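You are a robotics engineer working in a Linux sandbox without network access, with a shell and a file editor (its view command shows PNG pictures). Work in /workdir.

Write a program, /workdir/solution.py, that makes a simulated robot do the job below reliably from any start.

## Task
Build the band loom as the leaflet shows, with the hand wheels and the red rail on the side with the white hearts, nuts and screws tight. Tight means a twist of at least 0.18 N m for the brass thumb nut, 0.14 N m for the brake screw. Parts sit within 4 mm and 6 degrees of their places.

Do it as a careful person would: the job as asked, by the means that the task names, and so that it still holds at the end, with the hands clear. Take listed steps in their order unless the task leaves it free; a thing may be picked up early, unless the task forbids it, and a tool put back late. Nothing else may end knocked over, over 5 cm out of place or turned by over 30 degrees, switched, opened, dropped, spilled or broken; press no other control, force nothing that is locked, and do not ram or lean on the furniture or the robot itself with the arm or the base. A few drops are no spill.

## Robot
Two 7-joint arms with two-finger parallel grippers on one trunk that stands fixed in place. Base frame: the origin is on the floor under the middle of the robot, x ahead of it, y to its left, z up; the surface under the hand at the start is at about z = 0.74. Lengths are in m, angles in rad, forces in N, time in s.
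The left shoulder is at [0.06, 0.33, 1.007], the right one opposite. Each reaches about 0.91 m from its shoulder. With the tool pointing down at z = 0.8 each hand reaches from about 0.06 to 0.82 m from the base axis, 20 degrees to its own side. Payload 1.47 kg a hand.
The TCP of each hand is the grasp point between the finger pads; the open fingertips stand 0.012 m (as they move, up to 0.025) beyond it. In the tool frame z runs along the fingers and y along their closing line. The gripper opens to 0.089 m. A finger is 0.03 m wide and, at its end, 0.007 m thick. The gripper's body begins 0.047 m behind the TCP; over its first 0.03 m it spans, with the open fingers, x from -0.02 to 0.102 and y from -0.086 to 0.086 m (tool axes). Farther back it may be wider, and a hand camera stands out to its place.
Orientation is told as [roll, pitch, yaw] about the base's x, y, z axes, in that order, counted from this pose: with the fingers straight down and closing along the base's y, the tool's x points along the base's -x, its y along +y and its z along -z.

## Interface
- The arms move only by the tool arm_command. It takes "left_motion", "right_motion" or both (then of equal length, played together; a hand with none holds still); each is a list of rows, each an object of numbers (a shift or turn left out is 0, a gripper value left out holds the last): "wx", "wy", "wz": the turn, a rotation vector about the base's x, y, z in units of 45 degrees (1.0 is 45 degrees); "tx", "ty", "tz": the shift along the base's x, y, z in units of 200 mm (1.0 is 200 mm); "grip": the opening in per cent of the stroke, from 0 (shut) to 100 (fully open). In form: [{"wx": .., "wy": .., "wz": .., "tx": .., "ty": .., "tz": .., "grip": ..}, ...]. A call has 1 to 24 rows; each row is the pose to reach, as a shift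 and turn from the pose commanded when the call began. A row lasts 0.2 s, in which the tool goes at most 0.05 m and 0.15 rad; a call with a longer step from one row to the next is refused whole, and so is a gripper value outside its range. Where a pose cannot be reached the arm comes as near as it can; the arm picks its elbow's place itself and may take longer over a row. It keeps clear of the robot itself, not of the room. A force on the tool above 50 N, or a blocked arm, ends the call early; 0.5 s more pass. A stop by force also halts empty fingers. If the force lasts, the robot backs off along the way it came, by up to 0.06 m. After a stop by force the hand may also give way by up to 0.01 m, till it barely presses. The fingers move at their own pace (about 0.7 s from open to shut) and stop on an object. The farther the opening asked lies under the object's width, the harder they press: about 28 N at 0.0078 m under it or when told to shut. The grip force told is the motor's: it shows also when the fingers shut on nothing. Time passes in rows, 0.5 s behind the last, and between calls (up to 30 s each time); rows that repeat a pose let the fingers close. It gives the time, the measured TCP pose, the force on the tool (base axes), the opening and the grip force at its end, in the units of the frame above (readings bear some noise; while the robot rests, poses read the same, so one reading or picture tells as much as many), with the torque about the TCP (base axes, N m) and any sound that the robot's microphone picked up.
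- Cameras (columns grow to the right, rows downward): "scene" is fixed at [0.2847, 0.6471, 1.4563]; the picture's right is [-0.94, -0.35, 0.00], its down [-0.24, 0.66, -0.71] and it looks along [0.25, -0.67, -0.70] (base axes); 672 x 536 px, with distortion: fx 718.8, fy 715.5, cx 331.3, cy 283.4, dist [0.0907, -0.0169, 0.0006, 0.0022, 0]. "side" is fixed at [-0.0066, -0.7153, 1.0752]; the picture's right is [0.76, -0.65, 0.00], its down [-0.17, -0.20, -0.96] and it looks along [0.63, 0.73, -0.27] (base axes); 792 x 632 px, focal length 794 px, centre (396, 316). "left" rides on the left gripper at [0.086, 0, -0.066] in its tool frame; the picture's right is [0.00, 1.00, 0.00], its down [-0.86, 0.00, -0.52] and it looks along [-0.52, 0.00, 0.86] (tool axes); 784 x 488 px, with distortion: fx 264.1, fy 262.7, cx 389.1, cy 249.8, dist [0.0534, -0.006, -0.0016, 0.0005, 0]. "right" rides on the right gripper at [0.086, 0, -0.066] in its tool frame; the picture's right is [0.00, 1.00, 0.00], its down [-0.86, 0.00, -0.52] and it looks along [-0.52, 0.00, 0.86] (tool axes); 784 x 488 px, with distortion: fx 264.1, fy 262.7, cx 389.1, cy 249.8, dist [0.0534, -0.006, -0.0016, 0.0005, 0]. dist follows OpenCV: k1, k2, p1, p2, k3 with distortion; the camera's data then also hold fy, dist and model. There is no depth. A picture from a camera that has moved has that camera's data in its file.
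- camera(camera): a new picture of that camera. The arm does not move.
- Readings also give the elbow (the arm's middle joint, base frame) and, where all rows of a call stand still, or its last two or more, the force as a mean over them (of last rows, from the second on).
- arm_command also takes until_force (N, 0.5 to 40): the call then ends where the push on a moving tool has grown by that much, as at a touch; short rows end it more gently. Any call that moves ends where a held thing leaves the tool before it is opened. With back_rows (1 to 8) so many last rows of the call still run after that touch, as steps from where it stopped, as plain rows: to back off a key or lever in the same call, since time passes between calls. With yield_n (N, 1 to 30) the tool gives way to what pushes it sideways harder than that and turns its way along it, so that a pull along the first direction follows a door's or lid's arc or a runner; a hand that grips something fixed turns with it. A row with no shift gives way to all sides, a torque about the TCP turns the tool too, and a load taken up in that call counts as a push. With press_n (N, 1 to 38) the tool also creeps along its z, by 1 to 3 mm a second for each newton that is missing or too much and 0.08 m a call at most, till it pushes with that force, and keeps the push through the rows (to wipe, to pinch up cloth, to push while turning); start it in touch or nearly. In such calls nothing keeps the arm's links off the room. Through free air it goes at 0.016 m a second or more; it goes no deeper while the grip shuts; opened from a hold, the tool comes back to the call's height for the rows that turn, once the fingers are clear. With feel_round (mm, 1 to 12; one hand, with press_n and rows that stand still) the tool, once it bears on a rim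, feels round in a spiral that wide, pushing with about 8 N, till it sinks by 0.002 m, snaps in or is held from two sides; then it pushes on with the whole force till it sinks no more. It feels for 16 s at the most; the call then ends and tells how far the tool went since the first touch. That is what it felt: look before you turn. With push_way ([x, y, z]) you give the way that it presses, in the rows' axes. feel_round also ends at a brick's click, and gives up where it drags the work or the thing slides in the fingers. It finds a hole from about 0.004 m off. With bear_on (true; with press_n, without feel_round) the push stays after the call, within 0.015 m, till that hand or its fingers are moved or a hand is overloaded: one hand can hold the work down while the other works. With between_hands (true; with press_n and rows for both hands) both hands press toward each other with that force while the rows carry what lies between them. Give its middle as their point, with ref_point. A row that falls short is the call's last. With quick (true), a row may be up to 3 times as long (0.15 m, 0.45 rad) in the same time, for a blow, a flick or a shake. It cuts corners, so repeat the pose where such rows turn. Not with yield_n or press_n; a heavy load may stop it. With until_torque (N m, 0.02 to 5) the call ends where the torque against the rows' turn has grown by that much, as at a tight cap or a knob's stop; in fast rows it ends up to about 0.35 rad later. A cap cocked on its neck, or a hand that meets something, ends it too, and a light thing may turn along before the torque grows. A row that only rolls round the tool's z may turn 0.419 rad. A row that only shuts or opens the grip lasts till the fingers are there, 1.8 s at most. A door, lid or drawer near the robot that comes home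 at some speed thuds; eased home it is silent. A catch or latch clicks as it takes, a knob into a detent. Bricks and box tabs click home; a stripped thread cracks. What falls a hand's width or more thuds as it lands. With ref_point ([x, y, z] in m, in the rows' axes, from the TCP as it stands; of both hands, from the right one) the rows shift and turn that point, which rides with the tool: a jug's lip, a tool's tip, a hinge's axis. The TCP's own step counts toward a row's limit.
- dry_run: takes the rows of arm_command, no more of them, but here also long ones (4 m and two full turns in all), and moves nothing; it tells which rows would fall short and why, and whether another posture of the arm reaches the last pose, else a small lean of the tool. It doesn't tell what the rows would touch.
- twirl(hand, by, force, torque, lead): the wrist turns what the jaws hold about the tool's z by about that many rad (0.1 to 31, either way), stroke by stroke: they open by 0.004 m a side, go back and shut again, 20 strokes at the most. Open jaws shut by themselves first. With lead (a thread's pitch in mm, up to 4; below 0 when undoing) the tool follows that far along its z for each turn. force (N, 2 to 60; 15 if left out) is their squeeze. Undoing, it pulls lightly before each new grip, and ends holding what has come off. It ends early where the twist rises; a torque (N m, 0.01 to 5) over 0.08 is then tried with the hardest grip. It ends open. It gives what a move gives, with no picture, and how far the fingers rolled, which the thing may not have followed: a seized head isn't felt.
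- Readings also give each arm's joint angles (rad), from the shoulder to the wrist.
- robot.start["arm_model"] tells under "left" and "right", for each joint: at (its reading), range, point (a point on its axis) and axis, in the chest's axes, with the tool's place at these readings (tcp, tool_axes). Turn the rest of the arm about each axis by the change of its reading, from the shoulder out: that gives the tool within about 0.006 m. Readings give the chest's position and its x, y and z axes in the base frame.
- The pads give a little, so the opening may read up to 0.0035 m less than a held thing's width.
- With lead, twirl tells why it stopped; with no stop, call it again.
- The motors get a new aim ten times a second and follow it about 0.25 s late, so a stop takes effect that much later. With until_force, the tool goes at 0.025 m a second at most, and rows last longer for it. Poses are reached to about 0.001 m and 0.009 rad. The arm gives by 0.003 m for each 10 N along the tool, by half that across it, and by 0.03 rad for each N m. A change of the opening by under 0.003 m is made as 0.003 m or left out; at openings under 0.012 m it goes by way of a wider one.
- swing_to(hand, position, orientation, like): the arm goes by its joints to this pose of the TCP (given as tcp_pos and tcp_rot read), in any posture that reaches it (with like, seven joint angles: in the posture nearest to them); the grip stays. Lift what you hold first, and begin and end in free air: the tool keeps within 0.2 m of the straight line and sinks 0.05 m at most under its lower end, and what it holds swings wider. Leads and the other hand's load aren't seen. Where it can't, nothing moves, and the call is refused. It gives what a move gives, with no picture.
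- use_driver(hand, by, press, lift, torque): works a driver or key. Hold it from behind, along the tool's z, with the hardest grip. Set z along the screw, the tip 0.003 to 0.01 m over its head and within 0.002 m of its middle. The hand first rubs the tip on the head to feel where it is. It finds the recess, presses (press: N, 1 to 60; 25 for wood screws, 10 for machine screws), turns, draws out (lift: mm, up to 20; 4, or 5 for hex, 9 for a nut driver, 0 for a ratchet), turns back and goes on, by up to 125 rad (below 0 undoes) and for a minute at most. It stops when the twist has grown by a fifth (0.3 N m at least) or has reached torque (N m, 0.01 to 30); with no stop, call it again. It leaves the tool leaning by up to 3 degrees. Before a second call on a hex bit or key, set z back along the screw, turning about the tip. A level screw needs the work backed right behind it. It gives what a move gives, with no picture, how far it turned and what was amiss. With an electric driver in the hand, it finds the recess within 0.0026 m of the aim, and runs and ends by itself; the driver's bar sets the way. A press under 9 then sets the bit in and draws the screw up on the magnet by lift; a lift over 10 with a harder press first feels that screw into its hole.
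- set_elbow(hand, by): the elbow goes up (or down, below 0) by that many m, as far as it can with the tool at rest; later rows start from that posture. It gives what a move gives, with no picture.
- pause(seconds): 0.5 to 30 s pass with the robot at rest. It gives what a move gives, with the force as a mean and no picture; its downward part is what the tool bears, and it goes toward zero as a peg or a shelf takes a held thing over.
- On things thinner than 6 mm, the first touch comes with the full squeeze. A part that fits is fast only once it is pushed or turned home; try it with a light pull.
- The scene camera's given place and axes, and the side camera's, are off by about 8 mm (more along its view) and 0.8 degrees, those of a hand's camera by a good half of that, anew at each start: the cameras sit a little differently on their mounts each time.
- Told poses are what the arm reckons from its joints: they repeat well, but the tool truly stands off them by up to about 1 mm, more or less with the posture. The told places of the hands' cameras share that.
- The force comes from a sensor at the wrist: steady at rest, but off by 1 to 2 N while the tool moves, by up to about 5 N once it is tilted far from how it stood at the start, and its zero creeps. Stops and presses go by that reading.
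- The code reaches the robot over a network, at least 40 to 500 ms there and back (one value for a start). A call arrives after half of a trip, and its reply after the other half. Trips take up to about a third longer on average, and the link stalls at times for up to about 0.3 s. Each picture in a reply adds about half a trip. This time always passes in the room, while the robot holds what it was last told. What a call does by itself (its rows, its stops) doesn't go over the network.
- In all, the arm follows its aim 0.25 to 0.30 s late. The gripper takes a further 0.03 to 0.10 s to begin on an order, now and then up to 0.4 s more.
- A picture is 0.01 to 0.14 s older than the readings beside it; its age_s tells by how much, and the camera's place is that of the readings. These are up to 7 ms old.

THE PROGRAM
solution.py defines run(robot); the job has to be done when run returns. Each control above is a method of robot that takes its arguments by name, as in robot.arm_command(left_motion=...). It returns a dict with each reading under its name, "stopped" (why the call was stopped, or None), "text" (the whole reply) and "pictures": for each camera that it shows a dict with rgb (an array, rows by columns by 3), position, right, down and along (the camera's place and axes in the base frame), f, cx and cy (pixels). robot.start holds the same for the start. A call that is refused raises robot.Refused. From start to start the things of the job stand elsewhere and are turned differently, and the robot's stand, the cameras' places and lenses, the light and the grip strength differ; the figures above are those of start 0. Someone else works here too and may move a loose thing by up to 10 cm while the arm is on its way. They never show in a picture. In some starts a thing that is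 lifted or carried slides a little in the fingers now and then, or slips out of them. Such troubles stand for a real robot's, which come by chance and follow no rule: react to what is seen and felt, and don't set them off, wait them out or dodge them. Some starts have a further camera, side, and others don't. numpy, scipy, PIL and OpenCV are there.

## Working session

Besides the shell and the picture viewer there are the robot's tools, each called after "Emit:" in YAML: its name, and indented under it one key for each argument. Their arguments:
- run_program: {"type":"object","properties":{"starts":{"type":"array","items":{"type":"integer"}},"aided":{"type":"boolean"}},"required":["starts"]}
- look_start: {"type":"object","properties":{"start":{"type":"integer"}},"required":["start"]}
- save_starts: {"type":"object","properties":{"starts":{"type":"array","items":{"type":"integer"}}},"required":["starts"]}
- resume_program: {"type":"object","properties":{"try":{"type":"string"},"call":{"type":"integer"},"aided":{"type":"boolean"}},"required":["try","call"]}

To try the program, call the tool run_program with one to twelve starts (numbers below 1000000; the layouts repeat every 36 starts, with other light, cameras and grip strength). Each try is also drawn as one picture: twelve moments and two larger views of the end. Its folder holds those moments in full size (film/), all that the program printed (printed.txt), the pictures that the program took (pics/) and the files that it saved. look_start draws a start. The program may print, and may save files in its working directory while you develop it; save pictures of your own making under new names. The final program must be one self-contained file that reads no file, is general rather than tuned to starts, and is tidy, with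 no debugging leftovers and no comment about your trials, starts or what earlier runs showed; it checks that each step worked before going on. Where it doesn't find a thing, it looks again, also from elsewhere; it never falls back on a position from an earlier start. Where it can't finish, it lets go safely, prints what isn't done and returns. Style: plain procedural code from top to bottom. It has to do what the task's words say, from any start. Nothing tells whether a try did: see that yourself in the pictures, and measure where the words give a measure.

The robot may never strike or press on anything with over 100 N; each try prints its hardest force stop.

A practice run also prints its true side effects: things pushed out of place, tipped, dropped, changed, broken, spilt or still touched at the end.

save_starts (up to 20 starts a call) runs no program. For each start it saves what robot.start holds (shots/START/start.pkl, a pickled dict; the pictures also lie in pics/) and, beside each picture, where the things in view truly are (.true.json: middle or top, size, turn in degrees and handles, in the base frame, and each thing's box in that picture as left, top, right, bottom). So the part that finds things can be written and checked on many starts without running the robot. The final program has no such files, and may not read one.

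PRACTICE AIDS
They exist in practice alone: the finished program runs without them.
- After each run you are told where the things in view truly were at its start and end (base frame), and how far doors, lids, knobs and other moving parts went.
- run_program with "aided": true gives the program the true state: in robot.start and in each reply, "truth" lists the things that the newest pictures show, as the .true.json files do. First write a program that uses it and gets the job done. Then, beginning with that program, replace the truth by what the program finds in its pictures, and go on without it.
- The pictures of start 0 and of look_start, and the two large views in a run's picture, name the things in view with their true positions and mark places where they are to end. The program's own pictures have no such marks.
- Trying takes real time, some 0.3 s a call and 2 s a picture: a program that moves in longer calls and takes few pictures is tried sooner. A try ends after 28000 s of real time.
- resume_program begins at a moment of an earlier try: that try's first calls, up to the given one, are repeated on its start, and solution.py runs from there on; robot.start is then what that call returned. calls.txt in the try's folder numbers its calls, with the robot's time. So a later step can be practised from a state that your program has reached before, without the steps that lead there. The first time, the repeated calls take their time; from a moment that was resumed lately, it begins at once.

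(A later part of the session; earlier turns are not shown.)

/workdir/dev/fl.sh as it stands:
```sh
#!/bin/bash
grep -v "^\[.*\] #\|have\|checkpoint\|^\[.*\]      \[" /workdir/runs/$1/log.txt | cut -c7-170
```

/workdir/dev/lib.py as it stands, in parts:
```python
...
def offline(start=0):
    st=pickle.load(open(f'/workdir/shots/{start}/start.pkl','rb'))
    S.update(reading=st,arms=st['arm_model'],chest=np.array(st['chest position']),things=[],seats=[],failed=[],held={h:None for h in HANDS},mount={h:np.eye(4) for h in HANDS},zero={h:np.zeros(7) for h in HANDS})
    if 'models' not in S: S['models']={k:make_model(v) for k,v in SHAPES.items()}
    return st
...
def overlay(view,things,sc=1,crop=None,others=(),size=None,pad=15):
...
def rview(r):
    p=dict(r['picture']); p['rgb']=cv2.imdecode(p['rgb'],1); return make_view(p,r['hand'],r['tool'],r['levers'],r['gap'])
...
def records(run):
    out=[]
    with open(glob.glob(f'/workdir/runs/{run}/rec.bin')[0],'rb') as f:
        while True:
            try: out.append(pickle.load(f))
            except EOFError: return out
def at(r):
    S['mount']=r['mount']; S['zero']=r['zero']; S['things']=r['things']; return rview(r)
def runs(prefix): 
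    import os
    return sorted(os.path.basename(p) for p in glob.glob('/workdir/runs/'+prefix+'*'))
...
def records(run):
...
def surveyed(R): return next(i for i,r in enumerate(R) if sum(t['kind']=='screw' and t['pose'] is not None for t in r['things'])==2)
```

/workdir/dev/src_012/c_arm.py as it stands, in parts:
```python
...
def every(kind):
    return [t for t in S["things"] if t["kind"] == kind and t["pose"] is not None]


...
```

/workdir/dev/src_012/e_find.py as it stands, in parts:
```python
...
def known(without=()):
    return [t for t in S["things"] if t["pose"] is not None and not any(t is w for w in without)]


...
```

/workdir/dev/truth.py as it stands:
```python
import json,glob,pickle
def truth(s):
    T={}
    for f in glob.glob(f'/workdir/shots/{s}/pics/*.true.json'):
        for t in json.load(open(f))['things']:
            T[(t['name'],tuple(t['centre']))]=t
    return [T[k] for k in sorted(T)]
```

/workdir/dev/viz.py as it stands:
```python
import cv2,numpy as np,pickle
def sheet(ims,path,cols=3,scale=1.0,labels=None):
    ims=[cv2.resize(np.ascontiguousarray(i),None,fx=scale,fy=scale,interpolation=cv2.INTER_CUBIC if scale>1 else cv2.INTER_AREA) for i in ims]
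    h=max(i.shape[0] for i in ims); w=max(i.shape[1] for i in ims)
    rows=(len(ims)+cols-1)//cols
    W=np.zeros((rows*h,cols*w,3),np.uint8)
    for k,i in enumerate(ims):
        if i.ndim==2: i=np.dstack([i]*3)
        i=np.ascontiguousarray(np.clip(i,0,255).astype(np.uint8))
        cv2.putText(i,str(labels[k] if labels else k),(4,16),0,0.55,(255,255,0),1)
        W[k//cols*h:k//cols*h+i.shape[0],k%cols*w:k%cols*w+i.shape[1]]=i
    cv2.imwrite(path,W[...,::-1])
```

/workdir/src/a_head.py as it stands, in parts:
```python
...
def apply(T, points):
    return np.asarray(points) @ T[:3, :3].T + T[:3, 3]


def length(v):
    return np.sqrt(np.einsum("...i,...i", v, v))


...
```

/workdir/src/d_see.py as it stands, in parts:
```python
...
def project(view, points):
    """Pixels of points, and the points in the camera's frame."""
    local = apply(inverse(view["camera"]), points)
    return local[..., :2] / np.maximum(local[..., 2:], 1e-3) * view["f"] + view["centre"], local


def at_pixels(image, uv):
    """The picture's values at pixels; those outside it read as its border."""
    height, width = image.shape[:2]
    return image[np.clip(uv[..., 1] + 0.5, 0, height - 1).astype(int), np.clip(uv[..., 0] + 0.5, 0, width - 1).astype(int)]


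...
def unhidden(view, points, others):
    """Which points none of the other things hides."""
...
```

```bash
cd /workdir; grep -n -A1 "twirl" runs/012_start66/log.txt | grep -v "^--" | cut -c1-330 | head -36; grep "checkpoint" runs/012_start66/log.txt | cut -c1-70 | awk 'NR%4==1'
```

```text
520:[1546  821] #356 twirl l n=0 {'by': 16, 'lead': 1.0, 'torque': 0.26} p=[526.6, 81.3, 873.4] r=[0, 0, 163] F=[1.0, 0.1, -1.0] gap=38.4 q357=[0.0, -0.0, 0.2] 
521-[1546  821]      ['fingers rolled: 16.005', 'strokes: 7']
523:[1672  873] #358 twirl l n=0 {'by': 16, 'lead': 1.0, 'torque': 0.26} p=[526.8, 81.2, 874.2] r=[0, 0, -35] F=[1.1, -0.1, -0.9] gap=38.4 q357=[0.7, -0.3, -3.0] 
524-[1672  873]      ['fingers rolled: 16.005', 'strokes: 6']
526:[1763  910] #360 twirl l n=0 {'by': 16, 'lead': 1.0, 'torque': 0.26} p=[527.0, 81.3, 875.5] r=[0, 0, 28] F=[0.8, 0.3, -0.5] gap=38.7 q357=[0.5, -0.2, -2.0] the twist at the wrist rose to the torque asked for
527-[1763  910]      ['fingers rolled: 5.777', 'strokes: 4']
856:[2707 1718] #666 twirl l n=0 {'by': 16, 'lead': 1.0, 'torque': 0.26} p=[390.7, 82.7, 877.2] r=[0, 1, 164] F=[0.9, -0.8, -0.6] gap=39.2 q357=[0.3, 0.0, 0.3] 
857-[2707 1718]      ['fingers rolled: 16.005', 'strokes: 7']
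858:[2833 1780] #667 twirl l n=0 {'by': 16, 'lead': 1.0, 'torque': 0.26} p=[390.6, 83.5, 875.0] r=[0, 1, 147] F=[1.0, -1.2, -0.6] gap=39.7 q357=[0.3, 0.0, 0.0] 
859-[2833 1780]      ['fingers rolled: 16.005', 'strokes: 7']
861:[2902 1809] #669 twirl l n=0 {'by': 16, 'lead': 1.0, 'torque': 0.26} p=[390.2, 82.9, 875.7] r=[-1, 0, 32] F=[0.7, -1.1, -0.5] gap=38.7 q357=[0.2, 0.0, -2.0] the twist at the wrist rose to the torque asked for
862-[2902 1809]      ['fingers rolled: 5.428', 'strokes: 4']
929:[3205 1991] #719 twirl l n=0 {'by': 16, 'lead': 1.0, 'torque': 0.2} p=[386.9, -23.4, 870.9] r=[0, 0, 73] F=[1.0, -1.0, -0.9] gap=38.1 q357=[0.7, -0.2, -0.9] 
930-[3205 1991]      ['fingers rolled: 16.005', 'strokes: 7']
931:[3323 2052] #720 twirl l n=0 {'by': 16, 'lead': 1.0, 'torque': 0.2} p=[386.9, -23.2, 869.6] r=[0, 0, 55] F=[1.3, -1.0, -1.0] gap=38.1 q357=[0.7, -0.2, -1.2] 
932-[3323 2052]      ['fingers rolled: 16.005', 'strokes: 7']
933:[3392 2087] #721 twirl l n=0 {'by': 16, 'lead': 1.0, 'torque': 0.2} p=[386.7, -23.2, 869.3] r=[1, 0, 88] F=[1.0, -1.0, -1.1] gap=38.1 q357=[0.7, -0.2, -0.7] the twist at the wrist rose to the torque asked for
934-[3392 2087]      ['fingers rolled: 5.288', 'strokes: 5']
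946:[3425 2106] #729 twirl l n=0 {'by': 16, 'lead': 1.0, 'torque': 0.2} p=[386.3, -24.4, 867.4] r=[0, 0, 86] F=[1.2, -0.8, -0.9] gap=38.1 q357=[0.7, -0.2, -0.7] the twist at the wrist rose to the torque asked for
947-[3425 2106]      ['fingers rolled: 0.017', 'strokes: 2']
959:[3457 2125] #737 twirl l n=0 {'by': 16, 'lead': 1.0, 'torque': 0.2} p=[386.0, -23.5, 867.3] r=[0, 0, 86] F=[1.3, -0.9, -1.0] gap=38.1 q357=[0.7, -0.2, -0.7] the twist at the wrist rose to the torque asked for
960-[3457 2125]      ['fingers rolled: 0.017', 'strokes: 2']
[ 523  165] === checkpoint 61 notched post 275MB cpu 83
[ 719  292] === checkpoint 120 notched post 275MB cpu 93
[ 956  444] === checkpoint 189 warp beam 275MB cpu 100
[1109  547] === checkpoint 247 washer 275MB cpu 103
[1255  660] === checkpoint 302 nut 275MB cpu 110
[1376  752] === checkpoint 351 nut 275MB cpu 119
[2584 1651] === checkpoint 661 nut 340MB cpu 307
[3429 2108] === checkpoint 732 screw 340MB cpu 323
[4670 3233] === checkpoint 1260 screw 340MB cpu 578
```

```bash
cd /workdir; dev/fl.sh 012_start36 | cut -c1-130 | sed -n '140,215p'
```

```text
1353] left -1.6
1356] placed 0.57 [-1.   1.2 -0.1 -3.4 -0.8 -0.1]
1361] on thread 0.27 [-0.   0.  -2.3 -0.2  0.2  0. ] [439.1, -128.6, 835.7] yaw -0.8 tilt 0.0
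1361] TROUBLE the screw does not show on its thread
1434] found again screw [434.4, -126.6, 829.7] yaw 8.8 tilt 0.6 0.51 False
1434] PLAN screw left 1.9 final
1452] pick screw 0.84 [-0.   0.7 -0.2  1.   2.8 -0.1] [434.3, -125.9, 829.6] yaw 8.8 tilt 0.7
1461] in hand 0.65 [-0.8  0.2 -0.5  0.7  6.1 -0. ] slid? 0.65 [ -1.7   0.3   0.1   1.1 -11.5   0. ]
1461] ref 0.81 [-0.8  0.8 -0.  -0.3 -0.  -2.1]
1466] left -5.8
1468] placed 0.3 [-1.2  0.6 -0.  -4.4 -0.9 -0.3]
1468] TROUBLE the screw does not show where it was put
1509] found again screw [439.3, -128.9, 830.8] yaw -6.4 tilt 1.2 0.44 False
1520] on thread 0.75 [ 0.4 -0.  -8.5  0.6  3.6  0. ] [439.0, -128.7, 829.5] yaw -0.9 tilt 0.2
1714] on thread 0.63 [ 0.5  0.2 -9.3 -1.1  3.4  0. ] [439.2, -128.1, 828.7] yaw -0.9 tilt 0.2
1714] TROUBLE the screw is not tight: the grip shut on nothing
1717] on thread 0.56 [ 0.4  0.  -7.1  0.4  2.8  0. ] [438.9, -128.5, 830.9] yaw -0.9 tilt 0.2
1941] on thread 0.54 [ 0.7  0.6 -6.6 -4.   5.8  0. ] [439.4, -127.9, 831.3] yaw -0.9 tilt 0.4
1941] TROUBLE the screw is not tight: the grip shut on nothing
1943] on thread 0.57 [ 0.7  0.1 -5.1 -1.   5.9  0. ] [439.4, -128.7, 832.9] yaw -0.9 tilt 0.3
2198] on thread 0.31 [-0.  -0.  -6.2  0.  -0.3  0. ] [438.9, -128.4, 831.8] yaw -0.9 tilt 0.0
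2198] TROUBLE the screw does not show on its thread
2344] TROUBLE the screw was not found
2501] TROUBLE the screw was not found
2547] found again screw [436.3, -129.7, 830.0] yaw 2.9 tilt 1.5 0.52 True
2547] PLAN screw left 1.7 final
2565] pick screw 0.77 [ 0.1  0.4 -0.4 -1.6  2.2  0.3] [436.4, -129.3, 829.6] yaw 2.9 tilt 1.6
2574] in hand 0.49 [-0.6  0.3 -0.3  0.8 17.2 -0. ] slid? 0.63 [  -9.     0.1   -0.3    0.4 -673.2    0.2]
2574] ref 0.8 [-1.1  1.  -0.  -0.  -0.  -2.5]
2574] TROUBLE the screw has slid too far in the fingers
2588] loom 0.76 [-1.6  1.  -0.  -0.  -0.9 -2.9]
2588] in hand 0.6 [  0.2  -0.1   0.5  -0.3 -13.9  -0.2] slid? 0.66 [ 1.2 -0.1  0.1 -0.4 14.  -0.4]
2592] in hand 0.61 [-0.4 -0.   0.  -0.  -6.1 -0. ] slid? 0.65 [ 1.7 -0.   0.1 -0.  96.2 -0. ]
2595] left -3.9
2598] placed 0.12 [-2.6  1.2  0.  -0.  -0.1  9.8]
2598] TROUBLE the screw does not show where it was put
2612] found again screw [469.7, 206.8, 763.6] yaw -0.1 tilt 180.0 0.69 False
2612] PLAN screw right 4.4 stop
2627] pick screw 0.71 [ 1.8 -0.5 -0.   0.1 -0.  -1.5] [391.5, -330.1, 760.0] yaw -104.3 tilt 90.0
2641] in hand 0.61 [ -0.1   0.5   0.2  -0.  -12.4   0.2] slid? 0.64 [-1.6  0.5  1.3 -0.  12.6  0.8]
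2644] left 0.1
2647] placed 0.47 [ 1.1  1.1 -0.  -0.   0.  -4.4]
2647] PLAN screw left 2.6 final
2664] pick screw 0.93 [ 1.6  1.7  0.  -0.1  0.1 -1.7] [343.1, 178.4, 757.2] yaw 45.0 tilt 66.0
2674] in hand 0.67 [-0.2  0.6  0.   1.4  0.9  0.8] slid? 0.79 [ -14.     0.1    8.9    0.4 -163.6    0.3]
2674] ref 0.86 [ 0.7 -0.3  0.  -0.   0.  -0. ]
2677] left 12.2
2686] felt [ -0.4  -0.1   1.7 -31.    0.5 -17.8]
2690] placed 0.24 [-0.   1.4 -0.  -2.  -0.   0. ]
2690] TROUBLE the screw does not show where it was put
2696] END
```

```bash
cd /workdir; grep -n "picture\|PLAN\|TROUBLE\|twirl" runs/012_start36/log.txt | awk -F'[][]' '{split($2,a," "); if (a[2]>1325 && a[2]<1720) print}' | cut -c1-120 | grep -v "picture.*right" | awk 'NR<9 || /PLAN|TROUB|twirl/ {print; next} {last=$0} ' | head -30; python3 - <<'EOF'
import sys; sys.path.insert(0,'/workdir/dev')
from lib import *
offline()
R=records('012_start36')
for i,r in enumerate(R):
    if 135<i<185:
        s=[(t['name'][:9],t['centre'],t.get('yaw'),t.get('tilt')) for t in r['truth'] if ('screw' in t['name'] or 'brake rail' in t['name']) and t['centre'][2]>0.8]
        if s: print(i,r['call'],'H' if r['held'] else '',s)
EOF
```

```text
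665:[2376 1334] #471 picture 136 left
673:[2393 1348] #478 picture 137 left
681:[2404 1356] #483 picture 138 left
686:[2409 1361] #486 picture 139 left
688:[2409 1361] TROUBLE the screw does not show on its thread
690:[2414 1367] #488 picture 140 left
692:[2417 1370] #490 picture 141 left
694:[2421 1374] #492 picture 142 left
726:[2480 1434] PLAN screw left 1.9 final
748:[2514 1468] TROUBLE the screw does not show where it was put
779:[2668 1586] #565 twirl l n=0 {'by': 16, 'lead': 1.0, 'torque': 0.2} p=[439.4, -129.6, 865.0] r=[0, -1, 73] F=[-0.2, 
782:[2773 1649] #567 twirl l n=0 {'by': 16, 'lead': 1.0, 'torque': 0.2} p=[440.9, -129.7, 868.1] r=[1, -1, 56] F=[-0.7, 
784:[2882 1712] #568 twirl l n=0 {'by': 16, 'lead': 1.0, 'torque': 0.2} p=[441.8, -131.2, 874.4] r=[-1, -2, 125] F=[-0.7
790:[2887 1714] TROUBLE the screw is not tight: the grip shut on nothing
136 471  [('brake rai', [0.441, -0.018, 0.827], -91.0, 0)]
137 478 H [('brake rai', [0.441, -0.018, 0.827], -91.0, 0)]
138 483  [('brake rai', [0.441, -0.018, 0.827], -91.0, 0)]
139 486  [('brake rai', [0.441, -0.018, 0.827], -91.0, 0)]
140 488  [('brake rai', [0.441, -0.018, 0.827], -91.0, 0)]
141 490  [('brake rai', [0.441, -0.018, 0.827], -91.0, 0)]
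142 492  [('brake rai', [0.441, -0.018, 0.827], -91.0, 0)]
143 494  [('brake rai', [0.441, -0.018, 0.827], -91.0, 0)]
144 497  [('brake rai', [0.441, -0.018, 0.827], -91.0, 0)]
145 499  [('brake rai', [0.441, -0.018, 0.827], -91.0, 0)]
146 501  [('brake rai', [0.441, -0.018, 0.827], -91.0, 0)]
147 504  [('brake rai', [0.441, -0.018, 0.827], -91.0, 0)]
148 506  [('brake rai', [0.441, -0.018, 0.827], -91.0, 0)]
149 508  [('brake rai', [0.441, -0.018, 0.827], -91.0, 0)]
150 510  [('brake rai', [0.441, -0.018, 0.827], -91.0, 0)]
151 512  [('brake rai', [0.441, -0.018, 0.827], -91.0, 0)]
152 514  [('brake rai', [0.441, -0.018, 0.827], -91.0, 0)]
153 517  [('brake rai', [0.441, -0.018, 0.827], -91.0, 0)]
154 519  [('brake rai', [0.441, -0.018, 0.827], -91.0, 0)]
155 521  [('brake rai', [0.441, -0.018, 0.827], -91.0, 0)]
156 526  [('brake rai', [0.441, -0.018, 0.827], -91.0, 0)]
157 532 H [('brake rai', [0.44, -0.018, 0.827], -91.0, 0)]
158 537  [('brake rai', [0.44, -0.018, 0.827], -91.0, 0)]
159 539  [('brake rai', [0.44, -0.018, 0.827], -91.0, 0)]
160 541  [('brake rai', [0.44, -0.018, 0.827], -91.0, 0)]
161 543  [('brake rai', [0.44, -0.018, 0.827], -91.0, 0)]
162 545  [('brake rai', [0.44, -0.018, 0.827], -91.0, 0)]
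163 548  [('brake rai', [0.44, -0.018, 0.827], -91.0, 0)]
164 550  [('brake rai', [0.44, -0.018, 0.827], -91.0, 0)]
165 552  [('brake rai', [0.44, -0.018, 0.827], -91.0, 0)]
166 554  [('brake rai', [0.44, -0.018, 0.827], -91.0, 0)]
167 556  [('brake rai', [0.44, -0.018, 0.827], -91.0, 0)]
168 558  [('brake rai', [0.44, -0.018, 0.827], -91.0, 0)]
169 562  [('brake rai', [0.44, -0.018, 0.827], -91.0, 0)]
170 571  [('brake rai', [0.44, -0.018, 0.827], -91.0, 0)]
171 573  [('brake rai', [0.44, -0.018, 0.827], -91.0, 0)]
172 583  [('brake rai', [0.44, -0.018, 0.827], -91.0, 0)]
173 585  [('brake rai', [0.44, -0.018, 0.827], -91.0, 0)]
174 594  [('brake rai', [0.44, -0.018, 0.827], -91.0, 0)]
175 596  [('brake rai', [0.44, -0.018, 0.827], -91.0, 0)]
176 598  [('brake rai', [0.44, -0.018, 0.827], -91.0, 0)]
177 600  [('brake rai', [0.44, -0.018, 0.827], -91.0, 0)]
178 602  [('brake rai', [0.44, -0.018, 0.827], -91.0, 0)]
179 605  [('brake rai', [0.44, -0.018, 0.827], -91.0, 0)]
180 607  [('brake rai', [0.44, -0.018, 0.827], -91.0, 0)]
181 609  [('brake rai', [0.44, -0.018, 0.827], -91.0, 0)]
182 611  [('brake rai', [0.44, -0.018, 0.827], -91.0, 0)]
183 613  [('brake rai', [0.44, -0.018, 0.827], -91.0, 0)]
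184 615  [('brake rai', [0.44, -0.018, 0.827], -91.0, 0)]
```

```bash
cd /workdir; cat > dev/w4.py <<'EOF'
"""crops round a point: w4.py run x y z half pics..."""
import sys; sys.path.insert(0,'/workdir/dev')
from lib import *
offline()
R=records(sys.argv[1]); c=np.array(list(map(float,sys.argv[2:5])))/1000; h=int(sys.argv[5]); ims=[]
for i in map(int,sys.argv[6:]):
    v=at(R[i]); uv=np.clip(project(v,c)[0].astype(int),0,[783,487])
    ims.append(cv2.copyMakeBorder(v['rgb'],h,h,h,h,0)[uv[1]:uv[1]+2*h,uv[0]:uv[0]+2*h])
sheet(ims,'pics/a.png',cols=4,scale=150/h,labels=sys.argv[6:])
EOF
python3 dev/w4.py 012_start36 439 -128 836 60 137 138 139 140 141 157 158 169; sed -n 672,686p runs/012_start36/log.txt | cut -c1-200
```

```text
[2392 1348] #477 arm_c l n=9  p=[443.8, -113.3, 892.3] r=[0, 45, 75] F=[-0.4, 0.6, -0.3] gap=27.6 q357=[1.5, -0.9, -0.7] 
[2393 1348] #478 picture 137 left
[2393 1348] in hand 0.64 [ 0.4  0.5  0.1  1.3 -3.7  1.3] slid? 0.72 [  3.4   0.5  -0.5   1.2 128.9   1.1]
[2393 1348] ref 0.81 [-1.1 -0.8  0.  -0.  -0.  -0.1]
[2395 1350] #479 arm_c l n=2  p=[442.8, -112.7, 882.3] r=[0, 45, 75] F=[-0.5, 0.5, -0.3] gap=27.6 q357=[1.5, -0.9, -0.7] 
[2400 1353] #480 arm_c l n=11 {'until_force': 4} p=[443.1, -112.9, 863.9] r=[0, 45, 75] F=[-0.5, 0.7, 0.7] gap=27.6 q357=[1.4, -1.0, -0.7] stopped in row 11 (left hand): touch
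[2400 1353] left -1.6
[2402 1354] #481 arm_c l n=1  p=[443.1, -112.9, 863.9] r=[0, 45, 75] F=[-0.6, 0.7, 0.1] gap=39.2 q357=[1.4, -1.0, -0.7] 
[2403 1356] #482 arm_c l n=4  p=[453.8, -74.6, 902.6] r=[0, 45, 75] F=[-0.2, 0.8, -0.2] gap=39.2 q357=[1.5, -0.9, -0.7] 
[2404 1356] #483 picture 138 left
[2404 1356] placed 0.57 [-1.   1.2 -0.1 -3.4 -0.8 -0.1]
[2404 1356] === checkpoint 483 screw 267MB cpu 149
[2406 1359] #484 set_e l n=0 {'by': 0.1969985590810137} p=[453.6, -75.4, 902.6] r=[0, 45, 75] F=[-0.6, 0.3, -0.3] gap=39.2 q357=[0.7, 0.8, -1.9] 
[2408 1361] #485 arm_c l n=9  p=[439.5, -129.7, 919.4] r=[0, 0, 90] F=[-0.4, 0.7, 0.2] gap=39.2 q357=[0.3, -0.2, -0.6] 
[2409 1361] #486 picture 139 left
```

View /workdir/pics/a.png

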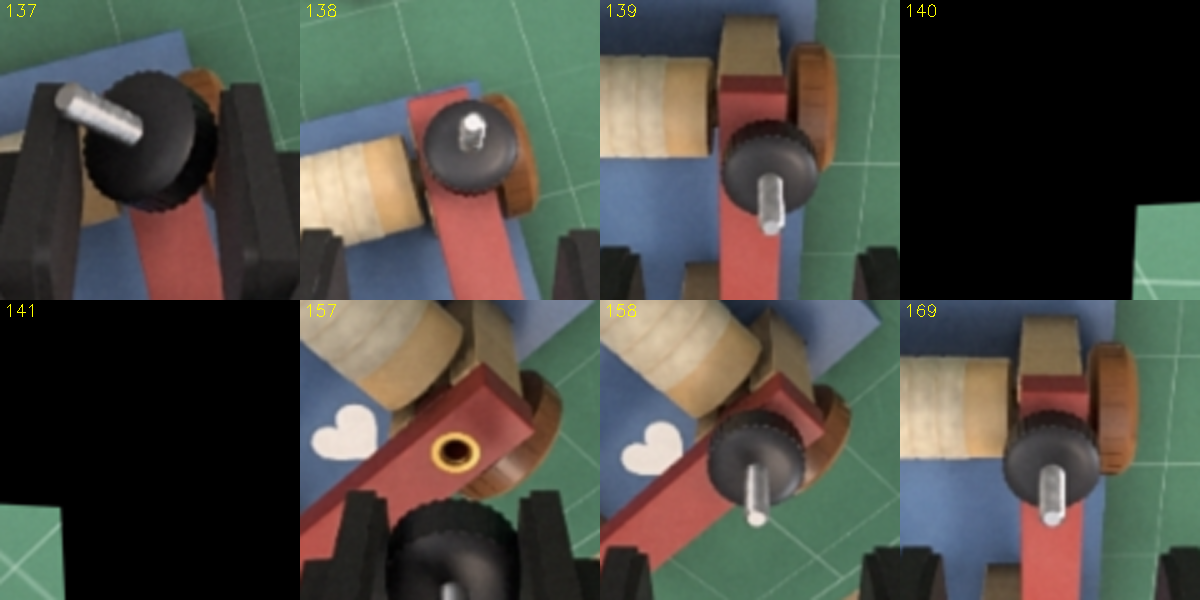

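```bash
cd /workdir; sed -n 660,671p runs/012_start36/log.txt | cut -c1-200; grep "have screw" runs/012_start*/log.txt | cut -c14-16,37-120; cat > dev/w5.py <<'EOF'
"""screws at the end of each survey with the believed pose"""
import sys; sys.path.insert(0,'/workdir/dev')
from lib import *
offline(); ims=[]; lab=[]
for run in runs(sys.argv[1]):
    R=records(run); n=surveyed(R); S['mount'],S['zero'],S['things']=R[n]['mount'],R[n]['zero'],R[n]['things']
    for t in every('screw'):
        p=t['pose'][:3,3]; c=[]
        for i,r in enumerate(R[:n]):
            l=(p-apply(r['tool'],CAMERA_AT))@r['tool'][:3,:3]@CAMERA_AXES
            if l[2]>0.02 and abs(l[0]/l[2])<1.3 and -0.8<l[1]/l[2]<0.2: c.append((length(l),i))
        for d,i in sorted(c)[:2]:
            ims.append(overlay(rview(R[i]),[t],crop=t,size=160,pad=12)); lab.append(f"{run[9:]}:{i}")
sheet(ims,'pics/a.png',cols=8,labels=lab)
EOF
python3 dev/w5.py 012
```

```text
[2352 1312] === checkpoint 467 screw 267MB cpu 139
[2362 1312] PLAN screw left 4.1 final
[2370 1326] #468 arm_c r n=16  p=[329.6, -520.6, 1059.7] r=[0, 0, 145] F=[0.0, -0.3, -0.2] gap=39.6 q357=[-0.2, -0.1, 0.1] 
[2373 1331] #469 arm_c l n=20  p=[529.8, -130.8, 934.8] r=[17, -9, -130] F=[-0.5, 0.4, -0.1] gap=40.0 q357=[0.8, -0.4, 1.9] 
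[2375 1334] #470 arm_c l n=13  p=[334.1, -343.3, 831.4] r=[14, -20, -124] F=[-0.2, 0.7, 0.4] gap=40.0 q357=[0.6, -0.5, 2.4] 
[2376 1334] #471 picture 136 left
[2376 1334] pick screw 0.71 [  0.9  -2.4   0.    0.1  -0.  -10.9] [333.6, -387.3, 756.5] yaw -113.5 tilt 66.0
[2377 1336] #472 arm_c l n=2  p=[335.8, -351.8, 818.6] r=[14, -19, -125] F=[-0.5, 0.6, 0.2] gap=40.0 q357=[0.6, -0.5, 2.4] 
[2380 1339] #473 arm_c l n=5 {'until_force': 4} p=[336.4, -368.7, 783.0] r=[14, -19, -125] F=[-1.6, 1.7, 0.5] gap=39.6 q357=[0.6, -0.5, 2.4] 
[2382 1340] #474 arm_c l n=1  p=[336.8, -368.9, 783.1] r=[15, -19, -125] F=[-0.3, 0.6, 0.0] gap=27.6 q357=[0.6, -0.5, 2.4] 
[2384 1341] #475 arm_c l n=3  p=[336.6, -368.3, 812.2] r=[15, -19, -125] F=[-0.3, 0.5, 0.1] gap=27.6 q357=[0.6, -0.5, 2.4] 
[2389 1346] #476 arm_c l n=20  p=[430.7, -174.4, 922.5] r=[28, 26, 120] F=[-0.5, 0.5, -0.3] gap=27.6 q357=[1.4, -0.7, 0.0] 
t36   have screw block [410.0, -404.8, 758.6] yaw -0.0 tilt 0.0 0.8
t36   have screw [389.8, -329.6, 760.0] yaw 75.2 tilt 90.0 0.65
t36   have screw [332.7, -385.0, 756.5] yaw -112.9 tilt 66.0 0.6
t37   have screw block [460.1, -404.9, 759.3] yaw 0.1 tilt 0.0 0.78
t37   have screw [389.4, -388.5, 759.8] yaw 137.8 tilt 90.0 0.56
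t37   have screw [678.0, -364.6, 760.0] yaw -160.1 tilt 90.0 0.6
t38   have screw block [310.0, -304.7, 759.2] yaw 0.1 tilt 0.0 0.8
t38   have screw [390.7, -270.9, 760.5] yaw -110.1 tilt 90.0 0.63
t38   have screw [237.7, -200.0, 760.6] yaw -49.9 tilt 90.0 0.58
t39   have screw block [459.9, -355.7, 759.9] yaw -0.0 tilt 0.0 0.81
t39   have screw [540.8, -319.2, 760.4] yaw 99.6 tilt 90.0 0.59
t39   have screw [472.9, -313.4, 760.6] yaw -17.3 tilt 90.0 0.55
t41   have screw block [559.5, -255.0, 759.3] yaw 0.0 tilt 0.0 0.82
t41   have screw [486.6, -241.2, 761.0] yaw 108.4 tilt 90.0 0.63
t41   have screw [564.4, -222.9, 760.2] yaw 17.1 tilt 90.0 0.59
t45   have screw block [410.1, -355.4, 759.3] yaw -0.1 tilt 0.0 0.76
t45   have screw [371.1, -331.8, 760.8] yaw -118.8 tilt 90.0 0.61
t45   have screw [469.2, -337.6, 760.8] yaw -58.3 tilt 90.0 0.61
t48   have screw block [410.4, -355.7, 759.1] yaw -0.1 tilt 0.0 0.81
t48   have screw [337.1, -247.8, 760.5] yaw 24.2 tilt 90.0 0.65
t48   have screw [393.4, -287.7, 763.4] yaw -179.5 tilt 180.0 0.65
t52   have screw block [509.6, -455.2, 759.6] yaw 0.2 tilt 0.0 0.81
t52   have screw [455.8, -433.6, 760.9] yaw 42.9 tilt 90.0 0.66
t52   have screw [437.9, -340.9, 760.9] yaw -108.5 tilt 90.0 0.63
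t55   have screw block [460.5, -254.9, 759.4] yaw 0.1 tilt 0.0 0.83
t55   have screw [581.6, -211.0, 760.6] yaw -90.2 tilt 90.0 0.63
t55   have screw [440.5, -149.6, 760.7] yaw 148.4 tilt 90.0 0.59
t57   have screw block [360.0, -355.2, 759.0] yaw -0.1 tilt 0.0 0.76
t57   have screw [284.5, -240.4, 760.1] yaw -42.4 tilt 90.0 0.66
t57   have screw [363.6, -334.7, 766.6] yaw -5.6 tilt 4.2 0.66
t66   have screw block [359.7, -305.1, 759.1] yaw 0.1 tilt 0.0 0.79
t66   have screw [295.1, -257.6, 760.5] yaw -90.0 tilt 90.0 0.56
t66   have screw [346.5, -213.5, 759.2] yaw -94.1 tilt 87.8 0.44
```

View /workdir/pics/a.png

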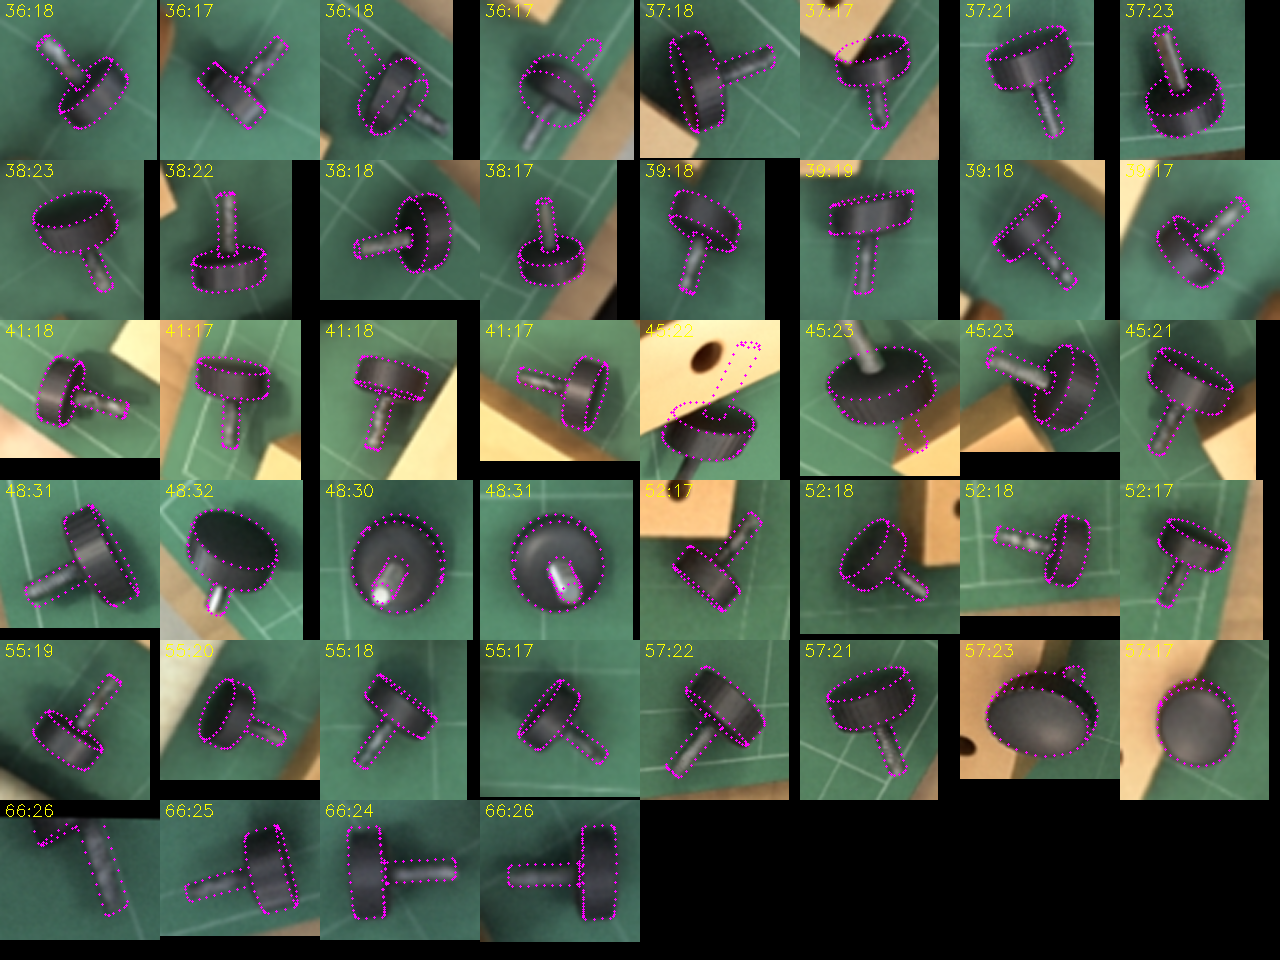

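```bash
cd /workdir; cat > dev/c4.py <<'EOF'
import sys; sys.path.insert(0,'/workdir/dev')
from lib import *
offline()
q=lambda a:np.percentile(a,[5,25,50,75,95]).round(2)
for run in runs('012'):
    R=records(run); n=surveyed(R); S['mount'],S['zero'],S['things']=R[n]['mount'],R[n]['zero'],R[n]['things']
    V=[rview(r) for r in R[:n]]; acc={k:[] for k in ('head','shank','out')}
    for j,t in enumerate(every('screw')):
        if (run[9:],j) in (('36',1),('45',0),('57',1)): continue
        for v in V:
            T=t['pose']
            if length(v['camera'][:3,3]-T[:3,3])>0.33: continue
            rng=np.random.default_rng(0)
            for k,P in (('head',np.c_[rng.uniform(-8,8,(20,2)),rng.uniform(8,14,20)]),('shank',np.c_[rng.uniform(-1,1,(20,2)),rng.uniform(-14,0,20)]),('out',np.c_[rng.uniform(-1,1,(20,2)),rng.uniform(30,40,20)])):
                P=apply(T,P*MM); uv=project(v,P)[0]; ok=at_pixels(v['free'],uv)&unhidden(v,P,known([t]))
                acc[k].append(at_pixels(v['rgb'],uv)[ok])
    out=[]
    for k,a in acc.items():
        a=np.vstack(a); hsv=cv2.cvtColor((a/255).astype(np.float32)[None],cv2.COLOR_RGB2HSV)[0]
        out.append(f"{k} s{q(hsv[:,1])[[0,2,3,4]]} b{q(hsv[:,2])[[0,2,4]]}")
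    print(run[9:],*out)
EOF
python3 dev/c4.py; cat dev/evall.sh dev/ev.py
```

```text
36 head s[0.01 0.06 0.08 0.12] b[0.18 0.33 0.44] shank s[0.03 0.1  0.11 0.16] b[0.31 0.45 0.59] out s[0.33 0.37 0.37 0.38] b[0.48 0.52 0.55]
37 head s[0.02 0.06 0.09 0.26] b[0.11 0.22 0.4 ] shank s[0.02 0.07 0.1  0.2 ] b[0.26 0.4  0.55] out s[0.16 0.34 0.37 0.37] b[0.26 0.49 0.59]
38 head s[0.01 0.04 0.07 0.18] b[0.09 0.2  0.37] shank s[0.02 0.07 0.11 0.14] b[0.27 0.4  0.52] out s[0.25 0.31 0.34 0.38] b[0.12 0.27 0.58]
39 head s[0.01 0.04 0.06 0.11] b[0.14 0.28 0.4 ] shank s[0.03 0.06 0.1  0.22] b[0.33 0.46 0.59] out s[0.29 0.34 0.34 0.45] b[0.26 0.43 0.54]
41 head s[0.1  0.14 0.16 0.2 ] b[0.23 0.35 0.59] shank s[0.08 0.12 0.16 0.2 ] b[0.35 0.51 0.65] out s[0.2  0.27 0.28 0.29] b[0.53 0.59 0.75]
45 head s[0.05 0.1  0.15 0.24] b[0.14 0.29 0.46] shank s[0.05 0.09 0.14 0.25] b[0.24 0.44 0.58] out s[0.27 0.3  0.31 0.33] b[0.31 0.45 0.51]
48 head s[0.02 0.05 0.07 0.22] b[0.15 0.3  0.52] shank s[0.02 0.06 0.16 0.3 ] b[0.24 0.49 0.96] out s[0.02 0.36 0.37 0.39] b[0.15 0.45 0.59]
52 head s[0.09 0.12 0.14 0.22] b[0.13 0.25 0.38] shank s[0.07 0.11 0.13 0.19] b[0.24 0.42 0.64] out s[0.25 0.31 0.33 0.34] b[0.43 0.49 0.57]
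55 head s[0.02 0.05 0.07 0.15] b[0.11 0.26 0.36] shank s[0.04 0.08 0.12 0.2 ] b[0.23 0.37 0.51] out s[0.19 0.33 0.34 0.35] b[0.16 0.34 0.37]
57 head s[0.07 0.1  0.12 0.18] b[0.14 0.22 0.37] shank s[0.05 0.1  0.12 0.14] b[0.22 0.36 0.51] out s[0.31 0.32 0.33 0.34] b[0.44 0.46 0.49]
66 head s[0.06 0.11 0.13 0.17] b[0.09 0.21 0.33] shank s[0.01 0.1  0.12 0.16] b[0.26 0.36 0.51] out s[0.35 0.38 0.39 0.4 ] b[0.39 0.44 0.47]
cd /workdir/dev; export OMP_NUM_THREADS=1; (python3 ev.py 0 1 2 3 4 5 > /tmp/e1.txt 2>&1 & python3 ev.py 6 7 8 9 10 11 > /tmp/e2.txt 2>&1; wait); cat /tmp/e1.txt /tmp/e2.txt
from lib import *
import lib
offline()
lib.look_closer=lambda p,c,d:print('   closer',(p*1000).round()) or []
def se(things,views,first=0): lib.seek(things,views,on_base(60,0),(.31,.47))
lib.seek_everywhere=se
def compare(s,things,tag=''):
    T=true_list(s); out=[]; lo={}
    for t in things:
        if t['pose'] is None: out.append('MISSING '+t['kind']); continue
        lo[t['kind']]=min(lo.get(t['kind'],1),t.get('merit',1))
        c=[q for q in T if q['kind']==t['kind']]
        if not c:
            if t['kind'] in('cradle','screw block','heddle stand'):
                rel=apply(inverse(every('base')[0]['pose']),t['pose'][:3,3])*1000
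                if min(length(rel-e) for e in([10,-225,-4],[10,-295,-4],[-100,-385,-10],[50,-385,-13]))>3 or t['pose'][2,2]<.999: out.append(f"{t['kind']} {rel.round()} {desc(t['pose'])}")
            continue
        p=apply(t['pose'],[0,0,-.0078 if 'beam' in t['kind'] else 0]); q=min(c,key=lambda q:length(p-q['centre'])); d=length(p-q['centre'])*1000
        tilt=np.degrees(np.arccos(np.clip(t['pose'][2,2],-1,1)))
        if t['kind'] in('washer','grooved post'): tilt=min(tilt,180-tilt)
        yaw=np.degrees(np.arctan2(t['pose'][1,0],t['pose'][0,0])); dy=0
        if q['tilt']<10 and not S['models'][t['kind']]['round']:
            if t['kind']=='grooved post': dy=(np.degrees(np.arctan2(-t['pose'][0,1],t['pose'][1,1]))-q['yaw']+180)%360-180
            else: dy=(yaw-q['yaw']+90)%180-90
        if t['kind']=='screw' and d>15: out.append(f"screw2 {desc(t['pose'])} m{t['merit']:.2f}"); continue
        if d>3 or abs(tilt-q['tilt'])>4 or abs(dy)>3: out.append(f"{t['kind']} d{d:.1f} tilt {tilt:.0f}/{q['tilt']} dy{dy:.0f} m{t['merit']:.2f} at {q['centre']}")
    print(s,tag,' '.join(f"{k[:4]}{v*100:.0f}" for k,v in lo.items() if k not in('mat','base','leaflet')),*['\n     '+o for o in out],flush=True)
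if __name__=='__main__':
  for run in [SURV[int(a)] for a in sys.argv[1:]]:
    d=load(run); s=int(run.split('start')[1]); S['things']=S['things'][:2]; V=[rview(r) for r in d['rec']]
    t0=time.time(); find_parts(V); import resource; compare(s,S["things"],f"{time.time()-t0:.0f}s {resource.getrusage(0).ru_maxrss>>10}MB")
    pickle.dump([{k:v for k,v in t.items() if k!='views'} for t in S['things']],open(f'/workdir/runs/{run}/found.pkl','wb'))
```

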